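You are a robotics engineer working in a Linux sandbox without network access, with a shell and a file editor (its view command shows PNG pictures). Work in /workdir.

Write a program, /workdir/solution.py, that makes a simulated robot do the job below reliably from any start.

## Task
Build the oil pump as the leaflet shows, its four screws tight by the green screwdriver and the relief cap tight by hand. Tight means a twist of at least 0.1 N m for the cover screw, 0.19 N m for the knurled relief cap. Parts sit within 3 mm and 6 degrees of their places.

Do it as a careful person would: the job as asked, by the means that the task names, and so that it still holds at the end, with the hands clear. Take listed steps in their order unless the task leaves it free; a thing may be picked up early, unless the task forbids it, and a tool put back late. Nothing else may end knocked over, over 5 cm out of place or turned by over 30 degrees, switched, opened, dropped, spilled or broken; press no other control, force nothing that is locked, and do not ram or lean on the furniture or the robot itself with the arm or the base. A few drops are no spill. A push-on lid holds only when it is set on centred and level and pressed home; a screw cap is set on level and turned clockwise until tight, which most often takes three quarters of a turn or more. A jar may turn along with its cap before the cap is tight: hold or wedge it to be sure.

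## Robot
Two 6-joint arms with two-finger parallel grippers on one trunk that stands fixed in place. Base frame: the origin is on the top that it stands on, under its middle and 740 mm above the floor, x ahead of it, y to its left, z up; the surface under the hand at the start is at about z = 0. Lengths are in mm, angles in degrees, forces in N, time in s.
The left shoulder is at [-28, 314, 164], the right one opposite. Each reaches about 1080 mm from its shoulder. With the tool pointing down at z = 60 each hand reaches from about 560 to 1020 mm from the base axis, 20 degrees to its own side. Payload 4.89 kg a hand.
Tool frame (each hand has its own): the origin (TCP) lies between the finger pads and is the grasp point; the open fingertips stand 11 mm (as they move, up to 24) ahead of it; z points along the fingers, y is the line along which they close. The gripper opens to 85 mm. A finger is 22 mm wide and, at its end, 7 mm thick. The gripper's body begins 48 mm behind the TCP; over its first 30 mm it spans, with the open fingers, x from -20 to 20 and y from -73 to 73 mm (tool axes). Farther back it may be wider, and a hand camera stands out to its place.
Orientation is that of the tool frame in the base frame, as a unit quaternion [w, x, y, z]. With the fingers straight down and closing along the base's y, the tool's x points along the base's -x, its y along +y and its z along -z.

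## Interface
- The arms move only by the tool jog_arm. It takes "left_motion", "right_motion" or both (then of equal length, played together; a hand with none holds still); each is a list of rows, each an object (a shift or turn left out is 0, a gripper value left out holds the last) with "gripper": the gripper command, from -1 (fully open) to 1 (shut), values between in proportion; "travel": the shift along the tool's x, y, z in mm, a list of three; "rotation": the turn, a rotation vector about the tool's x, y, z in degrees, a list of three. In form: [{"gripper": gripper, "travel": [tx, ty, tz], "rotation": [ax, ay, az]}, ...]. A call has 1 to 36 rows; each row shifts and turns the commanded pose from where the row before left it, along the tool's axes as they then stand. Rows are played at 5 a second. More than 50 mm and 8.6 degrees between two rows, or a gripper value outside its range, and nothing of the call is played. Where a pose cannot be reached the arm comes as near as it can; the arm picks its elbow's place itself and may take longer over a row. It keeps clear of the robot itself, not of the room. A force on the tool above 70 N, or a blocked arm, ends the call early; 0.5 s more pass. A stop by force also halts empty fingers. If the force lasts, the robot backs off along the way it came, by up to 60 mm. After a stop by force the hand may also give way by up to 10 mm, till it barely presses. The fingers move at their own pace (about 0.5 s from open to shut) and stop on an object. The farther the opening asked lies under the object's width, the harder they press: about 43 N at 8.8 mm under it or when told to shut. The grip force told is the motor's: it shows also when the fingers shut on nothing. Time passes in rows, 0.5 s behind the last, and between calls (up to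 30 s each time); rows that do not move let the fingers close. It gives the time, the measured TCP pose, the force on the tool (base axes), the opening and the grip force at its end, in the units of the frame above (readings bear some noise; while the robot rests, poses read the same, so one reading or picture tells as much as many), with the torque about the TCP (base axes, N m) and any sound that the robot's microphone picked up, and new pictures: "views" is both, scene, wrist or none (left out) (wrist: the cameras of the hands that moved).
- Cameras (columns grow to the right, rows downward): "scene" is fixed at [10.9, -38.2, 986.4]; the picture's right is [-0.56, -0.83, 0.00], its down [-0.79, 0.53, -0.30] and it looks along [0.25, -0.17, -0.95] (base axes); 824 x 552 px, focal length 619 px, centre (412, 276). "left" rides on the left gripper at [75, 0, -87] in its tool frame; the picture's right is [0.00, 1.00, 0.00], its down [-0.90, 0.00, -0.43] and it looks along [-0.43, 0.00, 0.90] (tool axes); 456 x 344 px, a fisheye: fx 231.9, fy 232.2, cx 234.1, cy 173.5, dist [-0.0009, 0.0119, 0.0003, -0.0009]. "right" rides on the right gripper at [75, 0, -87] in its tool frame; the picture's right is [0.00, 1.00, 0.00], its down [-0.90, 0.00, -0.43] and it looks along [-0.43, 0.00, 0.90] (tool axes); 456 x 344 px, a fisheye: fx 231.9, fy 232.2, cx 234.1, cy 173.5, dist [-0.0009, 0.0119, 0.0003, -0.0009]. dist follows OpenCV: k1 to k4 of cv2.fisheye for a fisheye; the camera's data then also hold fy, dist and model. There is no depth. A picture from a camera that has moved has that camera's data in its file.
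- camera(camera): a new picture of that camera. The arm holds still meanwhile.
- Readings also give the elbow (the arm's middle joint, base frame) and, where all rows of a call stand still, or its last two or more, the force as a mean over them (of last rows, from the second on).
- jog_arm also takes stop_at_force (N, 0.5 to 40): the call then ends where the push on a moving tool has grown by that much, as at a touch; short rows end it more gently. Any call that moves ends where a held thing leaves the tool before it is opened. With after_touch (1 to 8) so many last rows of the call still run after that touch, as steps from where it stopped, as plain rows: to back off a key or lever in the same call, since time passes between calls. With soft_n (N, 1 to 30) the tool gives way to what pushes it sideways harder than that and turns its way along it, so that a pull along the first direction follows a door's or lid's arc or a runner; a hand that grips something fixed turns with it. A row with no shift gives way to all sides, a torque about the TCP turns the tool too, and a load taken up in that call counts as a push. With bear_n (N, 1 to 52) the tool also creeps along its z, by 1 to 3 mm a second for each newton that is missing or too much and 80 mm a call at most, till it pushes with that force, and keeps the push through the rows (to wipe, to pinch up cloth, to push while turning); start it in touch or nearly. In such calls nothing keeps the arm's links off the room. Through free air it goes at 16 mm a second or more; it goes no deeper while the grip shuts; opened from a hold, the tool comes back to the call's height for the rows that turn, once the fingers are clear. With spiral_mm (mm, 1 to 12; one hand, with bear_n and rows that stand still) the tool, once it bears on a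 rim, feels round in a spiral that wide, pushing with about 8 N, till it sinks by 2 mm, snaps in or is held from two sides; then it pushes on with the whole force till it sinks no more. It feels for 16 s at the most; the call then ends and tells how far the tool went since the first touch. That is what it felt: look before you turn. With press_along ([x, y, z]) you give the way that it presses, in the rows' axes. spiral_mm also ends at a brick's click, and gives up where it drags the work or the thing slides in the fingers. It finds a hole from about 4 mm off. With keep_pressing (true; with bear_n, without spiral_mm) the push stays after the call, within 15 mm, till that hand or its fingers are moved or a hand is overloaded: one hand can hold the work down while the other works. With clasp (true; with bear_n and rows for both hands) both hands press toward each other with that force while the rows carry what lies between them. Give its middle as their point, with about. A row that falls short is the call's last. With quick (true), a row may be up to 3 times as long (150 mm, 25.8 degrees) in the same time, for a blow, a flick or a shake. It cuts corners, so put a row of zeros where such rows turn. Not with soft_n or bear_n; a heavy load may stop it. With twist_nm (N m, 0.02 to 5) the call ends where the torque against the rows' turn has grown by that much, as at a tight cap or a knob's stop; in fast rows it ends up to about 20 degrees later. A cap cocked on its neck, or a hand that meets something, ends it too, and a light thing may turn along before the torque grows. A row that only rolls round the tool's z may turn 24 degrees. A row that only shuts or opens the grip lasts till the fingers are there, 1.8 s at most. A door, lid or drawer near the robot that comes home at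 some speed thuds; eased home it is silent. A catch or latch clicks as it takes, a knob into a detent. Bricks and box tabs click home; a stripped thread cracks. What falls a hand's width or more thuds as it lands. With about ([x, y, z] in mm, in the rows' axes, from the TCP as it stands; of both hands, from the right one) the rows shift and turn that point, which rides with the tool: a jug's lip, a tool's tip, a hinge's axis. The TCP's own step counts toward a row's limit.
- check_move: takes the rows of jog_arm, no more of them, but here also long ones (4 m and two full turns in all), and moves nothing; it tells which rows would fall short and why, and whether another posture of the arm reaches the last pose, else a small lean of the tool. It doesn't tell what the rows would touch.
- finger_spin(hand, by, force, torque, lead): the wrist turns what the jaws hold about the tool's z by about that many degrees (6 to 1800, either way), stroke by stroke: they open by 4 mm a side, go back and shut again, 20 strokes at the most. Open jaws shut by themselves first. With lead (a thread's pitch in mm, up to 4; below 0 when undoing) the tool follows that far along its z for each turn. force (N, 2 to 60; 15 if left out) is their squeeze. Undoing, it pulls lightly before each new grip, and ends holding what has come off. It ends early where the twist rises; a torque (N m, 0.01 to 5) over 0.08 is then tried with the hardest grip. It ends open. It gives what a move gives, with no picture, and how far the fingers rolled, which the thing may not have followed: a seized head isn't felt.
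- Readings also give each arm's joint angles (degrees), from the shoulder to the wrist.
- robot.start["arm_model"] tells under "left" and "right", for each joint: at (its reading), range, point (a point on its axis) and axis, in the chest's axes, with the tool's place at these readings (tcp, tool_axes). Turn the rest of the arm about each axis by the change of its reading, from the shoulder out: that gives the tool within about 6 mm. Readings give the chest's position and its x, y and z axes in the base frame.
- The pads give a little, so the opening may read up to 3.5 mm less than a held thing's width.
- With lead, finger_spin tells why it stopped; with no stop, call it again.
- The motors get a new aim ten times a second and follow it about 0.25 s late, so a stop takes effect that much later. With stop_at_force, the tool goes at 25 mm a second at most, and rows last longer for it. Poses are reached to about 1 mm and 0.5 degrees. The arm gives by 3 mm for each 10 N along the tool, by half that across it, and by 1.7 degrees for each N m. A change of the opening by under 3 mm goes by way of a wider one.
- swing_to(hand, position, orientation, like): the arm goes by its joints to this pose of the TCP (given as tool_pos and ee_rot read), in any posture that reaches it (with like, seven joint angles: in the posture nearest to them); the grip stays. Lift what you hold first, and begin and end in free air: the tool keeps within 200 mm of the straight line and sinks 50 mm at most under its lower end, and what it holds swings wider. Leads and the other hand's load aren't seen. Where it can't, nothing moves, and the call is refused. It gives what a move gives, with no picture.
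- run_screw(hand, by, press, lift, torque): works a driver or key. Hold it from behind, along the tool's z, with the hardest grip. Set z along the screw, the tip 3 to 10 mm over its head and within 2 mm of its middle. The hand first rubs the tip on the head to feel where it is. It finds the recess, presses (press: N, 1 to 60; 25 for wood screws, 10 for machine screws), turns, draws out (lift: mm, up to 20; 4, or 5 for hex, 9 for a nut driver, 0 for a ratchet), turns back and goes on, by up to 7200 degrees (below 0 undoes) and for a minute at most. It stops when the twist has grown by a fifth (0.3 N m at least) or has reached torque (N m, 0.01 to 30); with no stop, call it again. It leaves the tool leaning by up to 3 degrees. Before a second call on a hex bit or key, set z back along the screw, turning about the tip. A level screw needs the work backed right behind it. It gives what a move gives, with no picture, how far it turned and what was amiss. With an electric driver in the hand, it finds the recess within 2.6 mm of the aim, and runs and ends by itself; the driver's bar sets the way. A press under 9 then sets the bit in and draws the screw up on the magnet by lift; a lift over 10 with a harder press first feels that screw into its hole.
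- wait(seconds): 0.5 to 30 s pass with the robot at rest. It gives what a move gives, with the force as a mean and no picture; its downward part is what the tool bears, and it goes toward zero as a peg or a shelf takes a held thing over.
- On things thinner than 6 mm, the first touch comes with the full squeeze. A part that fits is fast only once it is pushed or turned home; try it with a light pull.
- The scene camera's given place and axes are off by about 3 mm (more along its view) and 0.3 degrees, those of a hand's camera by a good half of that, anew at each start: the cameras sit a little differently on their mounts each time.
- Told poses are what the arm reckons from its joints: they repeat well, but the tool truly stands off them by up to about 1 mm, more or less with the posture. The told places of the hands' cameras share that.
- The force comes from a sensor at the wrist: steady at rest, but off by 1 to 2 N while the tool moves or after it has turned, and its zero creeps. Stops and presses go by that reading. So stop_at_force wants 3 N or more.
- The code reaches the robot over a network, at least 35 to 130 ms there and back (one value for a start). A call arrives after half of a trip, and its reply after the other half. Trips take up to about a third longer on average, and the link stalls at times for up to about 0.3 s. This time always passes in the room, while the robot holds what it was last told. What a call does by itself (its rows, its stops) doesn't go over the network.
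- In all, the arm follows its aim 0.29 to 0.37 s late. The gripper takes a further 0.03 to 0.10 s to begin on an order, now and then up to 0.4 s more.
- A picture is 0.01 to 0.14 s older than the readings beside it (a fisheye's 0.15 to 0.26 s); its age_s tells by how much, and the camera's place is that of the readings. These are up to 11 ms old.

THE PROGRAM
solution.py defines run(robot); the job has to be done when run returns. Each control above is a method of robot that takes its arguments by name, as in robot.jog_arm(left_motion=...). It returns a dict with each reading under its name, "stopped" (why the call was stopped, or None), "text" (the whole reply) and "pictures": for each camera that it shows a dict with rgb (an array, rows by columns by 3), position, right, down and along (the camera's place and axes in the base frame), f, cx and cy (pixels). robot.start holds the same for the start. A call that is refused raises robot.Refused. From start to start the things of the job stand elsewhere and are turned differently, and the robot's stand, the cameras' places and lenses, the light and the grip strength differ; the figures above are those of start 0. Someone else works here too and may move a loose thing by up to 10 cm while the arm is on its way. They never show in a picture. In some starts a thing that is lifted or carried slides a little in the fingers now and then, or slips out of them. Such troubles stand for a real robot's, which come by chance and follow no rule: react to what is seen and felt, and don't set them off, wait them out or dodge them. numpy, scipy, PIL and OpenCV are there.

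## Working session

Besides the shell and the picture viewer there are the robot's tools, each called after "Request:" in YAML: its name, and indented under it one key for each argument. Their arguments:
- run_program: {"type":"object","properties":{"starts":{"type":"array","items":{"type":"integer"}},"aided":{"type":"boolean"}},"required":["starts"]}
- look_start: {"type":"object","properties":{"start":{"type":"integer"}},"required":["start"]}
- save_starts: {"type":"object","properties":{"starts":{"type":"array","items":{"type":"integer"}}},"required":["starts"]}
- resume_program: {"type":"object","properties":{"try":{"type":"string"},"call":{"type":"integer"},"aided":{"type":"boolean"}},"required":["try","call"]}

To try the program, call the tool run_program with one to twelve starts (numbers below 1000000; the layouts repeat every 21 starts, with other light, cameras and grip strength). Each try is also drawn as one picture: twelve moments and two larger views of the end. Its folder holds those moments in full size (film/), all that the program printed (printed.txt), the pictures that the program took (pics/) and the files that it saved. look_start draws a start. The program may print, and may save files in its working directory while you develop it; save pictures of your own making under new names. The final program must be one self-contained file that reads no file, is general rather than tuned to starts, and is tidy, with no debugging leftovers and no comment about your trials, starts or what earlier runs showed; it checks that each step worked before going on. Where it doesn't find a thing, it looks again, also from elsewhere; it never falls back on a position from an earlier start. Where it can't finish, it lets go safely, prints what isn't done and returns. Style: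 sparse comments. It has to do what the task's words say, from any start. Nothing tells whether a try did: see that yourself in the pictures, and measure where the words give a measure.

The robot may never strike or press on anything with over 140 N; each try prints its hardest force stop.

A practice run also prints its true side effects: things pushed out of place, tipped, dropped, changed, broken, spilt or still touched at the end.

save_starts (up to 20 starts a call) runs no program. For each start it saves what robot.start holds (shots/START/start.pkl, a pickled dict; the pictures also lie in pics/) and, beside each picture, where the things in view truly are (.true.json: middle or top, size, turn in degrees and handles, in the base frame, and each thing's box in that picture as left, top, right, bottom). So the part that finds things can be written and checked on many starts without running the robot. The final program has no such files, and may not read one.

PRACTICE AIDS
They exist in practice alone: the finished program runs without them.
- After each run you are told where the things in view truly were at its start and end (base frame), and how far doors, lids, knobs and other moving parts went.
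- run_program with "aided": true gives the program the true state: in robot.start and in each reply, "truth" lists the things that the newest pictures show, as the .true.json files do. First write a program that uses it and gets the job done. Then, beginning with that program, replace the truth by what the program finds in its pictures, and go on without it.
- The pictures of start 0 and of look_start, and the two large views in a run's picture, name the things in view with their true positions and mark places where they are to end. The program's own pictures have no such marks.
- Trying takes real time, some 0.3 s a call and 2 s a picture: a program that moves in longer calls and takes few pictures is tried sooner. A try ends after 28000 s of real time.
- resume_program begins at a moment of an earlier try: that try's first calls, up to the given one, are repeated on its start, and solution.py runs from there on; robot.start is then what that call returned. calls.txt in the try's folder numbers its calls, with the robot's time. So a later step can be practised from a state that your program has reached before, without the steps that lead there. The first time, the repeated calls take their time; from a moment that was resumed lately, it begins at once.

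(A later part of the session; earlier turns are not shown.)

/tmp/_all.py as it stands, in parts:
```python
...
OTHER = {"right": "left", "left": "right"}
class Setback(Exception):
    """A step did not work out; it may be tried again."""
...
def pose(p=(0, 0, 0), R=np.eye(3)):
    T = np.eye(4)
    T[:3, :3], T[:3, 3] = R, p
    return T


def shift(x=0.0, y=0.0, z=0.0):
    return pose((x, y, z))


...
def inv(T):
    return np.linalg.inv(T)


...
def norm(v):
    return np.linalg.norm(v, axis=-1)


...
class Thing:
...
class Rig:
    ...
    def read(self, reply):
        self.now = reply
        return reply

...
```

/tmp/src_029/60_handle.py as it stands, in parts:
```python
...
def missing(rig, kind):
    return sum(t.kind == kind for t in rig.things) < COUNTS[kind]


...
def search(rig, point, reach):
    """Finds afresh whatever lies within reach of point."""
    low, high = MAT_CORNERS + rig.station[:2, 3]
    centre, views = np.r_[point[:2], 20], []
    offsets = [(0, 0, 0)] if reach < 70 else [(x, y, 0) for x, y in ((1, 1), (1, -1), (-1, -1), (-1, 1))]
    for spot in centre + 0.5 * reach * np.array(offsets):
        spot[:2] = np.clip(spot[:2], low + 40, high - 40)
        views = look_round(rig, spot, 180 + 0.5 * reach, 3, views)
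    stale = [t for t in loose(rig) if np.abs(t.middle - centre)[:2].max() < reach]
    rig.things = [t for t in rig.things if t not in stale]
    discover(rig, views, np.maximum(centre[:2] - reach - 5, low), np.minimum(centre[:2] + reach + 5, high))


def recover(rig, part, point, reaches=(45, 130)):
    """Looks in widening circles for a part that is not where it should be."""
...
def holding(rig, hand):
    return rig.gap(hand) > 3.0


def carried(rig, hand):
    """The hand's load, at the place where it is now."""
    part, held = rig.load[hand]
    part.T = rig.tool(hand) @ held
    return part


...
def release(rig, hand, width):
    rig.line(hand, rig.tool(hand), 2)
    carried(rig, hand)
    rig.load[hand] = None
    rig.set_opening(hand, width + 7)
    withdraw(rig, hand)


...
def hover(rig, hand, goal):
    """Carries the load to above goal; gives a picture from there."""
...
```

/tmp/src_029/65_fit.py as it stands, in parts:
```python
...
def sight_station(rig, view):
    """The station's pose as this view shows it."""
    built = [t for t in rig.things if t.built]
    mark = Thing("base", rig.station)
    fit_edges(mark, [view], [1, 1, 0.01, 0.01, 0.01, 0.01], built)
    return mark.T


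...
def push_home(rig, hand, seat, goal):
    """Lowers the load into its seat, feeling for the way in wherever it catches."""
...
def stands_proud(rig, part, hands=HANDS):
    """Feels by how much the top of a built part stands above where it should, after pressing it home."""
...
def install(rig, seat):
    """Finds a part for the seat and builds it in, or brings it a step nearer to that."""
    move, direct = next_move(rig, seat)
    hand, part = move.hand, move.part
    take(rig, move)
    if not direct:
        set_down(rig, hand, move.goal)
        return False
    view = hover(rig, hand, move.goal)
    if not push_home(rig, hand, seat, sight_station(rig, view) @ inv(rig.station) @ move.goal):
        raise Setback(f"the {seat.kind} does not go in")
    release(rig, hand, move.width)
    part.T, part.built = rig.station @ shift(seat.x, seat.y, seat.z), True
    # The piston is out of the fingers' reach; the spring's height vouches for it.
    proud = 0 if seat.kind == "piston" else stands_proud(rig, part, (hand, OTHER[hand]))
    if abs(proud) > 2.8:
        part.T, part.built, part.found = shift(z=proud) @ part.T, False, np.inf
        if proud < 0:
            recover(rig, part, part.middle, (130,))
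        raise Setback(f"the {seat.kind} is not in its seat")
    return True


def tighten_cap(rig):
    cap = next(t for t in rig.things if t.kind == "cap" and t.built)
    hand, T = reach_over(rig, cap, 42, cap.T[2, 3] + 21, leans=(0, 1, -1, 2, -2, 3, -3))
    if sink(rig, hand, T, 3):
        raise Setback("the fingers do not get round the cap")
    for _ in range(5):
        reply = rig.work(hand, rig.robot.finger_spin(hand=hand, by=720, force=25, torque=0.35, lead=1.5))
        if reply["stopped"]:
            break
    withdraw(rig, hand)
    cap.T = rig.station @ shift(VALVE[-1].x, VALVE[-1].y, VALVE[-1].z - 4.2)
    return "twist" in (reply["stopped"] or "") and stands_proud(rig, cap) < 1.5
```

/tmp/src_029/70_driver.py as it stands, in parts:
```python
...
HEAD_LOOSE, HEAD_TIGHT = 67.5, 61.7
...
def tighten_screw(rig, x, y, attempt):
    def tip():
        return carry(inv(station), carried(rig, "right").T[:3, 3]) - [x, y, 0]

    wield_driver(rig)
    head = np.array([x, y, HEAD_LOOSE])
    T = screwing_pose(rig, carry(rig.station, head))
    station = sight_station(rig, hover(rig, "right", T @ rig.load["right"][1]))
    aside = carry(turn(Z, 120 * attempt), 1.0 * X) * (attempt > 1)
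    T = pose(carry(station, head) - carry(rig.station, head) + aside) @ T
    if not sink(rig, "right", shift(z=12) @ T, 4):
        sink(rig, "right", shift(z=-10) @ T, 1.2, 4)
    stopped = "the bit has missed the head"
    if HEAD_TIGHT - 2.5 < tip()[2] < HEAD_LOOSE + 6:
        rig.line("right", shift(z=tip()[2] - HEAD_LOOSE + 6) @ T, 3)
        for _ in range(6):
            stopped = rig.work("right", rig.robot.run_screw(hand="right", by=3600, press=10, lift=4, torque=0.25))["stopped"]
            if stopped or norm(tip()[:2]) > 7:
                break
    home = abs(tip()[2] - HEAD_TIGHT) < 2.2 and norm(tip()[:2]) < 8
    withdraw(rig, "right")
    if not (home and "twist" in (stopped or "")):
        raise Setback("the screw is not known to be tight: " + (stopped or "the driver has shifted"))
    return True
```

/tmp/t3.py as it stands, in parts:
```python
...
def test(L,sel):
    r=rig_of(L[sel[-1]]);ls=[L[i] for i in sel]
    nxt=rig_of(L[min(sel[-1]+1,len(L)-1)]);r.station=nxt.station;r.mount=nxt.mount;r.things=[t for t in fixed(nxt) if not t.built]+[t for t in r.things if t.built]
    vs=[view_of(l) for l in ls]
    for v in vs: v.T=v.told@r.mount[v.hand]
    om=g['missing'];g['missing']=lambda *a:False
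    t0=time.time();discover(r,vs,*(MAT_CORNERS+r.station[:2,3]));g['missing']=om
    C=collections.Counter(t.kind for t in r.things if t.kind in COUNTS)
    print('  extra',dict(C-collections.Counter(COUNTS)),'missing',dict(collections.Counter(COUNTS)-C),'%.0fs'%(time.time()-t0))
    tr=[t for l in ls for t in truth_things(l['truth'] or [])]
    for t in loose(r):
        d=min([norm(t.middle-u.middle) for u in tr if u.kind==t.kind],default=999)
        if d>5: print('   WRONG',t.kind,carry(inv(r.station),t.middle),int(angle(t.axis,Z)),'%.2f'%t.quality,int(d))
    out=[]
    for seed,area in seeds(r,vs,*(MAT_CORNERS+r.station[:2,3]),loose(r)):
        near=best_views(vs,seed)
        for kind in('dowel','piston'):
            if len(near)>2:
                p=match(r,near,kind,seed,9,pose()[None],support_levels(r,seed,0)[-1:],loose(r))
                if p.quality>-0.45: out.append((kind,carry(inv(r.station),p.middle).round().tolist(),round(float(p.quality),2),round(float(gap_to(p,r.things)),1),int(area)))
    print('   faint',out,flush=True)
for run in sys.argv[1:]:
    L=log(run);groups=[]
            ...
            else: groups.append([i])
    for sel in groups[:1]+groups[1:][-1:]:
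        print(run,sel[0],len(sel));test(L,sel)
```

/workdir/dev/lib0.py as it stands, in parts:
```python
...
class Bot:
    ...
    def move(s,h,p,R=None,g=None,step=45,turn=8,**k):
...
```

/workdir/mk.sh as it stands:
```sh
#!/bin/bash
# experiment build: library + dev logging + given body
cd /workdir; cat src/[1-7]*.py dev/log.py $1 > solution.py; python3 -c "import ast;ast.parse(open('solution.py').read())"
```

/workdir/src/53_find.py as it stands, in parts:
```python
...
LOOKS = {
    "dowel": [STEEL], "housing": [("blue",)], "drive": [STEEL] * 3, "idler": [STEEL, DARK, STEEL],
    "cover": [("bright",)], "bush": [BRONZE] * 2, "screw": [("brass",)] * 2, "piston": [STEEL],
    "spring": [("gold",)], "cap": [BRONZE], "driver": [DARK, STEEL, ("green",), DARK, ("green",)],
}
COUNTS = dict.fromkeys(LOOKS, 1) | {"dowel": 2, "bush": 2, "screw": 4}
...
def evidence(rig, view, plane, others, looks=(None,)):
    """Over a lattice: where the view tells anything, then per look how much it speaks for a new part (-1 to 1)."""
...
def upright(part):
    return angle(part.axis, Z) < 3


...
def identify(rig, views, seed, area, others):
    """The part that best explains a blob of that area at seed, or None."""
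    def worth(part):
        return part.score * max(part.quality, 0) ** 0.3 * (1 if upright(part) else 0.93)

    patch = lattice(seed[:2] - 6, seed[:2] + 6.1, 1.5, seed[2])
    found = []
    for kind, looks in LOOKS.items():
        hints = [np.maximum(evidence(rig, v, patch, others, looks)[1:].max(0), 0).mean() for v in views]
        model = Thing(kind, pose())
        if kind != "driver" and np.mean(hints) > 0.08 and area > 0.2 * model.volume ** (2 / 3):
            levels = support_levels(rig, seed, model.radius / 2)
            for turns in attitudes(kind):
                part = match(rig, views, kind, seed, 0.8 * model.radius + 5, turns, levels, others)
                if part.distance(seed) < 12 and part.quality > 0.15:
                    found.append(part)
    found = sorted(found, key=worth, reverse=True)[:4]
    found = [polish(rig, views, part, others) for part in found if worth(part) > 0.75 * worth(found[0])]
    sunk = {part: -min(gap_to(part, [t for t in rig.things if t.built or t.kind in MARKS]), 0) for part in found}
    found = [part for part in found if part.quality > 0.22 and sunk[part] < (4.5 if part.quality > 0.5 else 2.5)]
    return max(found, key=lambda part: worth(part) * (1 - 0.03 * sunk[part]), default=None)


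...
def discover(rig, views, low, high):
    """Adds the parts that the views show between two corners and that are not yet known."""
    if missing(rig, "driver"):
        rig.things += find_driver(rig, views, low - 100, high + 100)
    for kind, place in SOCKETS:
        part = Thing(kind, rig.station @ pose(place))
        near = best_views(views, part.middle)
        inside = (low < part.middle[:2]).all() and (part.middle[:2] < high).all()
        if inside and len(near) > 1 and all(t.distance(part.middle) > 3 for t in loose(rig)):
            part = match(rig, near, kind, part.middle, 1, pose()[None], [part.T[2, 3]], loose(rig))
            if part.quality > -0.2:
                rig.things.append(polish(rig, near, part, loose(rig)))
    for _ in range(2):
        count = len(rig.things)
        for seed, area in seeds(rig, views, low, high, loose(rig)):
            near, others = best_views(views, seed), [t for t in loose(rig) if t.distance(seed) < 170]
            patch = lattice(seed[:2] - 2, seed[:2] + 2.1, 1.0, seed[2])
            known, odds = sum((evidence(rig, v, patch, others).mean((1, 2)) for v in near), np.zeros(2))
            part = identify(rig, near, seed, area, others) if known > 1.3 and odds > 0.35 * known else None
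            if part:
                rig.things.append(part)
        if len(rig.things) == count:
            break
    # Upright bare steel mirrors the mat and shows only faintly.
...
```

```bash
cd /workdir; export OMP_NUM_THREADS=1; python3 - <<'E'
p='src/53_find.py';s=open(p).read()
s=s.replace("""    for kind, looks in LOOKS.items():
        hints = [np.maximum(evidence(rig, v, patch, others, looks)[1:].max(0), 0).mean() for v in views]
        model = Thing(kind, pose())
        if kind != "driver" and np.mean(hints)""","""    for kind, looks in LOOKS.items():
        if kind == "driver" or sum(t.kind == kind and t.built for t in rig.things) == COUNTS[kind]:
            continue
        hints = [np.maximum(evidence(rig, v, patch, others, looks)[1:].max(0), 0).mean() for v in views]
        model = Thing(kind, pose())
        if np.mean(hints)""")
s=s.replace("""        return part.score * max(part.quality, 0) ** 0.3 * (1 if upright(part) else 0.93)
""","""        prior = (1 if upright(part) else 0.93) * (1 if missing(rig, part.kind) else 0.85)
        return part.score * max(part.quality, 0) ** 0.3 * prior
""")
s=s.replace("""        if inside and len(near) > 1 and""","""        if inside and missing(rig, kind) and len(near) > 1 and""")
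open(p,'w').write(s)
p='src/60_handle.py';s=open(p).read()
s=s.replace("np.maximum(centre[:2] - reach - 5, low), np.minimum(centre[:2] + reach + 5, high))","np.maximum(centre[:2] - reach - 25, low), np.minimum(centre[:2] + reach + 25, high))")
open(p,'w').write(s)
p='src/70_driver.py';s=open(p).read()
s=s.replace("""    home = abs(tip()[2] - HEAD_TIGHT) < 2.2 and norm(tip()[:2]) < 8
""","""    # A driver that has slid up in the fingers makes the head seem lower than it is.
    home = -12 < tip()[2] - HEAD_TIGHT < 2.2 and norm(tip()[:2]) < 8
""")
open(p,'w').write(s)
p='src/65_fit.py';s=open(p).read()
a=s.index("    view = hover(rig, hand, move.goal)\n    if not push_home");b=s.index("def tighten_cap")
s=s[:a]+'''    home = rig.station @ shift(seat.x, seat.y, seat.z)
    try:
        view = hover(rig, hand, move.goal)
        if not push_home(rig, hand, seat, sight_station(rig, view) @ inv(rig.station) @ move.goal):
            raise Setback(f"the {seat.kind} does not go in")
    except Setback:
        # A part that slips out right over its seat may drop into it.
        if holding(rig, hand) or norm((carried(rig, hand).T - home)[:2, 3]) > 8:
            raise
    slipped = not holding(rig, hand)
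    release(rig, hand, move.width)
    if slipped and seat.kind == "piston":
        recover(rig, part, home[:3, 3], (130,))
        if not missing(rig, "piston"):
            raise Setback("the piston has slipped out")
        rig.things.append(part)
    part.T, part.built = home, True
    # The piston is out of the fingers' reach; the spring's height vouches for it.
    proud = 0 if seat.kind == "piston" else stands_proud(rig, part, (hand, OTHER[hand]))
    if abs(proud) > 2.8:
        part.T, part.built, part.found = shift(z=proud) @ part.T, False, np.inf
        if proud < 0 or slipped:
            recover(rig, part, part.middle, (130,))
        raise Setback(f"the {seat.kind} is not in its seat")
    return True


'''+s[b:]
open(p,'w').write(s)
E
grep -n "driver" src/53_find.py | cut -c1-150; (python3 dev/dry.py 0 14 19 10 > /tmp/o1.txt 2>&1 &  python3 /tmp/t3.py 029_start0 029_start18 029_start16 027_start2 029_start10 > /tmp/o2.txt 2>&1; wait); cat /tmp/o1.txt /tmp/o2.txt | cut -c1-300
```

```text
17:    "spring": [("gold",)], "cap": [BRONZE], "driver": [DARK, STEEL, ("green",), DARK, ("green",)],
184:    if kind == "driver":
238:        if kind == "driver" or sum(t.kind == kind and t.built for t in rig.things) == COUNTS[kind]:
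267:def trace_driver(rig, views, collar, butt):
268:    """The driver whose handle runs between these points, at rest where the views show its shaft."""
270:    shaft = Thing("driver", hub @ turn(Y, tilt) @ shift(z=-155), SHAPES["driver"][:3])
279:    driver = Thing("driver", poses[calm[scores.argmax()]])
280:    fit_edges(driver, near, [3, 3, 0.01, 0.01, 0.01, 2], rig.things, widths=(4, 3, 3, 2, 2, 1.5, 1.5, 1.2))
281:    seen = match(rig, near, "driver", driver.middle, 0, pose(R=driver.T[:3, :3])[None], [lowest(driver)], loose(rig))
282:    driver.quality, driver.found = seen.quality, rig.now["time"]
283:    return scores.max() + driver.quality, driver
286:def find_driver(rig, views, low, high):
287:    """The driver as a list of one or none, found by the two green ends of its handle."""
296:    traced = [trace_driver(rig, views, a, b) for a, b in itertools.permutations(spots, 2) if abs(norm(a - b) - 80) < 16]
297:    return [driver for _, driver in sorted(traced, key=lambda t: t[0]) if driver.quality > 0.2][-1:]
329:    if missing(rig, "driver"):
330:        rig.things += find_driver(rig, views, low - 100, high + 100)
0 cpu 51 sim 859 calls 498 ['drive(76) r c11.2 w12 p47->0', 'screw(0) r c4.6 w11 p24->0', 'piston(90) r c11.7 w14 p59->0']
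14 cpu 41 sim 807 calls 487 ['housing(0) r c3.1 w58 p11->0', 'drive(107) l c20.4 w37 p119->89', 'drive(90) r c5.5 w12 p36->0', 'screw(0) r c3.2 w11 p11->0', 'lean 1.5']
19 cpu 74 sim 877 calls 512 ['idler(120) r c18.2 w37 p144->89', 'idler(90) l c8.2 w12 p59->0', 'screw(0) r c3.4 w11 p12->0', 'screw(0) l c4.8 w11 p24->0', 'piston(0) l c5.1 w14 p24->0']
10 cpu 35 sim 800 calls 472 ['housing(0) r c4.6 w58 p0->0', 'screw(0) r c4.8 w11 p24->0', 'screw(0) l c4.9 w11 p24->0']
029_start0 8 28
  extra {'idler': 1} missing {'dowel': 1, 'driver': 1} 43s
   WRONG idler [ 143.5 -171.6   26.2] 0 0.61 388
   WRONG dowel [ 151.5 -291.6    4.6] 90 0.77 208
   faint [('dowel', [137.0, -204.0, 21.0], -0.36, 10.3, 1508), ('piston', [137.0, -204.0, 12.0], -0.2, 7.3, 1508), ('dowel', [136.0, -148.0, 21.0], 0.1, 1.5, 1076), ('piston', [133.0, -148.0, 12.0], 0.0, -0.1, 1076), ('dowel', [-40.0, -173.0, 32.0], 0.18, -0.3, 72), ('piston', [-40.0, -174.0, 23.0],
029_start18 8 31
  extra {'idler': 1} missing {'driver': 1} 41s
   WRONG idler [ 131.9 -201.2   25.8] 0 0.56 542
   WRONG dowel [ 131.8 -305.7    4.3] 89 0.77 197
   WRONG dowel [ 130.2 -333.7    6.3] 83 0.53 210
   faint [('dowel', [126.0, -176.0, 21.0], 0.11, 3.0, 1232), ('piston', [121.0, -175.0, 11.0], 0.04, 2.4, 1232), ('dowel', [122.0, -230.0, 21.0], -0.34, 7.5, 1204), ('piston', [125.0, -230.0, 11.0], -0.23, 3.7, 1204), ('dowel', [-40.0, -173.0, 33.0], 0.01, 0.4, 36), ('piston', [-41.0, -173.0, 23.0],
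029_start16 8 29
  extra {'idler': 1} missing {'screw': 1, 'driver': 1} 45s
   WRONG idler [ 156.8 -171.    25.9] 0 0.57 451
   WRONG dowel [ 143.9 -291.1    4.3] 89 0.80 202
   WRONG dowel [ 150.2 -247.6    4.4] 90 0.57 195
   faint [('dowel', [151.0, -146.0, 21.0], 0.16, 2.5, 1160), ('piston', [151.0, -143.0, 11.0], 0.09, 3.0, 1160), ('dowel', [155.0, -200.0, 21.0], -0.2, 6.2, 1064), ('piston', [148.0, -200.0, 11.0], -0.21, 4.4, 1064), ('dowel', [23.0, -174.0, 33.0], -0.33, -4.2, 124), ('dowel', [-41.0, -172.0, 33.0],
027_start2 8 29
  extra {'idler': 1} missing {'dowel': 1, 'screw': 2, 'driver': 1} 36s
   WRONG idler [ 139.9 -157.8   25.8] 0 0.58 102
   WRONG dowel [ 123.4 -269.2    4.2] 90 0.57 175
   faint [('dowel', [136.0, -128.0, 21.0], 0.12, 6.8, 1352), ('piston', [135.0, -128.0, 11.0], 0.04, 3.9, 1352), ('piston', [127.0, -202.0, 11.0], -0.28, 20.4, 1048), ('dowel', [23.0, -248.0, 33.0], -0.35, -4.0, 128), ('dowel', [23.0, -212.0, 33.0], -0.19, -4.0, 120), ('piston', [18.0, -210.0, 23.0]
029_start10 8 28
  extra {'idler': 1} missing {'dowel': 2, 'driver': 1} 27s
   WRONG idler [ 185.3 -137.6   26.2] 0 0.55 475
   faint [('dowel', [181.0, -166.0, 21.0], -0.21, 5.9, 1600), ('piston', [178.0, -166.0, 12.0], -0.19, 3.6, 1600), ('dowel', [180.0, -112.0, 21.0], 0.06, 2.9, 1240), ('piston', [176.0, -112.0, 12.0], -0.02, 1.2, 1240), ('dowel', [-41.0, -173.0, 32.0], 0.25, -0.3, 64), ('piston', [-41.0, -173.0, 23.0
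029_start10 51 207
  extra {'idler': 1} missing {'driver': 1} 67s
   WRONG idler [ 186.  -134.6   26.2] 0 0.63 514
   faint [('dowel', [183.0, -166.0, 21.0], -0.26, 8.8, 1724), ('piston', [180.0, -166.0, 12.0], -0.18, 6.3, 1724), ('dowel', [180.0, -111.0, 21.0], 0.05, 1.0, 1200), ('piston', [175.0, -112.0, 12.0], 0.04, -0.8, 1200)]
```

```bash
cd /workdir; export OMP_NUM_THREADS=1; sed -i 's/if inside and missing(rig, kind) and len(near) > 1 and/if inside and len(near) > 1 and/' src/53_find.py
python3 - <<'E'
s=open('/tmp/t3.py').read()
s=s.replace("g['missing']=lambda *a:False","pass")
s=s[:s.index("    out=[]\n    for seed")]+s[s.index("for run in sys.argv"):]
s=s.replace("groups[:1]+groups[1:][-1:]","groups[:1]")
open('/tmp/t3.py','w').write(s)
E
(python3 /tmp/t3.py 029_start{0,18,16,10,5,9} 027_start{2,1} > /tmp/o1.txt 2>&1 &  python3 /tmp/t3.py 029_start{11,12,14,15,17,19} 027_start{3,8}  > /tmp/o2.txt 2>&1; wait); cat /tmp/o1.txt /tmp/o2.txt | cut -c1-300
```

```text
029_start0 8 28
  extra {} missing {} 40s
029_start18 8 31
  extra {} missing {} 37s
029_start16 8 29
  extra {} missing {} 38s
029_start10 8 28
  extra {} missing {} 37s
029_start5 8 31
  extra {} missing {} 35s
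029_start9 8 27
  extra {} missing {} 29s
027_start2 8 29
  extra {} missing {} 40s
027_start1 8 28
  extra {} missing {} 41s
029_start11 8 28
  extra {} missing {} 29s
029_start12 8 31
  extra {} missing {} 41s
   WRONG driver [ 162.4 -246.3   10.4] 85 0.59 5
029_start14 8 31
  extra {} missing {} 40s
029_start15 8 26
  extra {} missing {} 31s
   WRONG driver [ 148.3 -218.5   10.7] 85 0.65 5
029_start17 8 32
  extra {} missing {} 38s
029_start19 8 30
  extra {} missing {} 34s
027_start3 8 29
  extra {} missing {} 42s
027_start8 8 31
  extra {} missing {} 44s
```

```bash
cd /workdir; ./mk.sh /dev/null; rm -rf /tmp/src_031; cp -r src /tmp/src_031; nohup sh -c 'for i in $(seq 1 30); do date; top -b -n1 | head -22 | tail -17; sleep 120; done' > /tmp/top.txt 2>&1 &
echo started
```

```text
started
```

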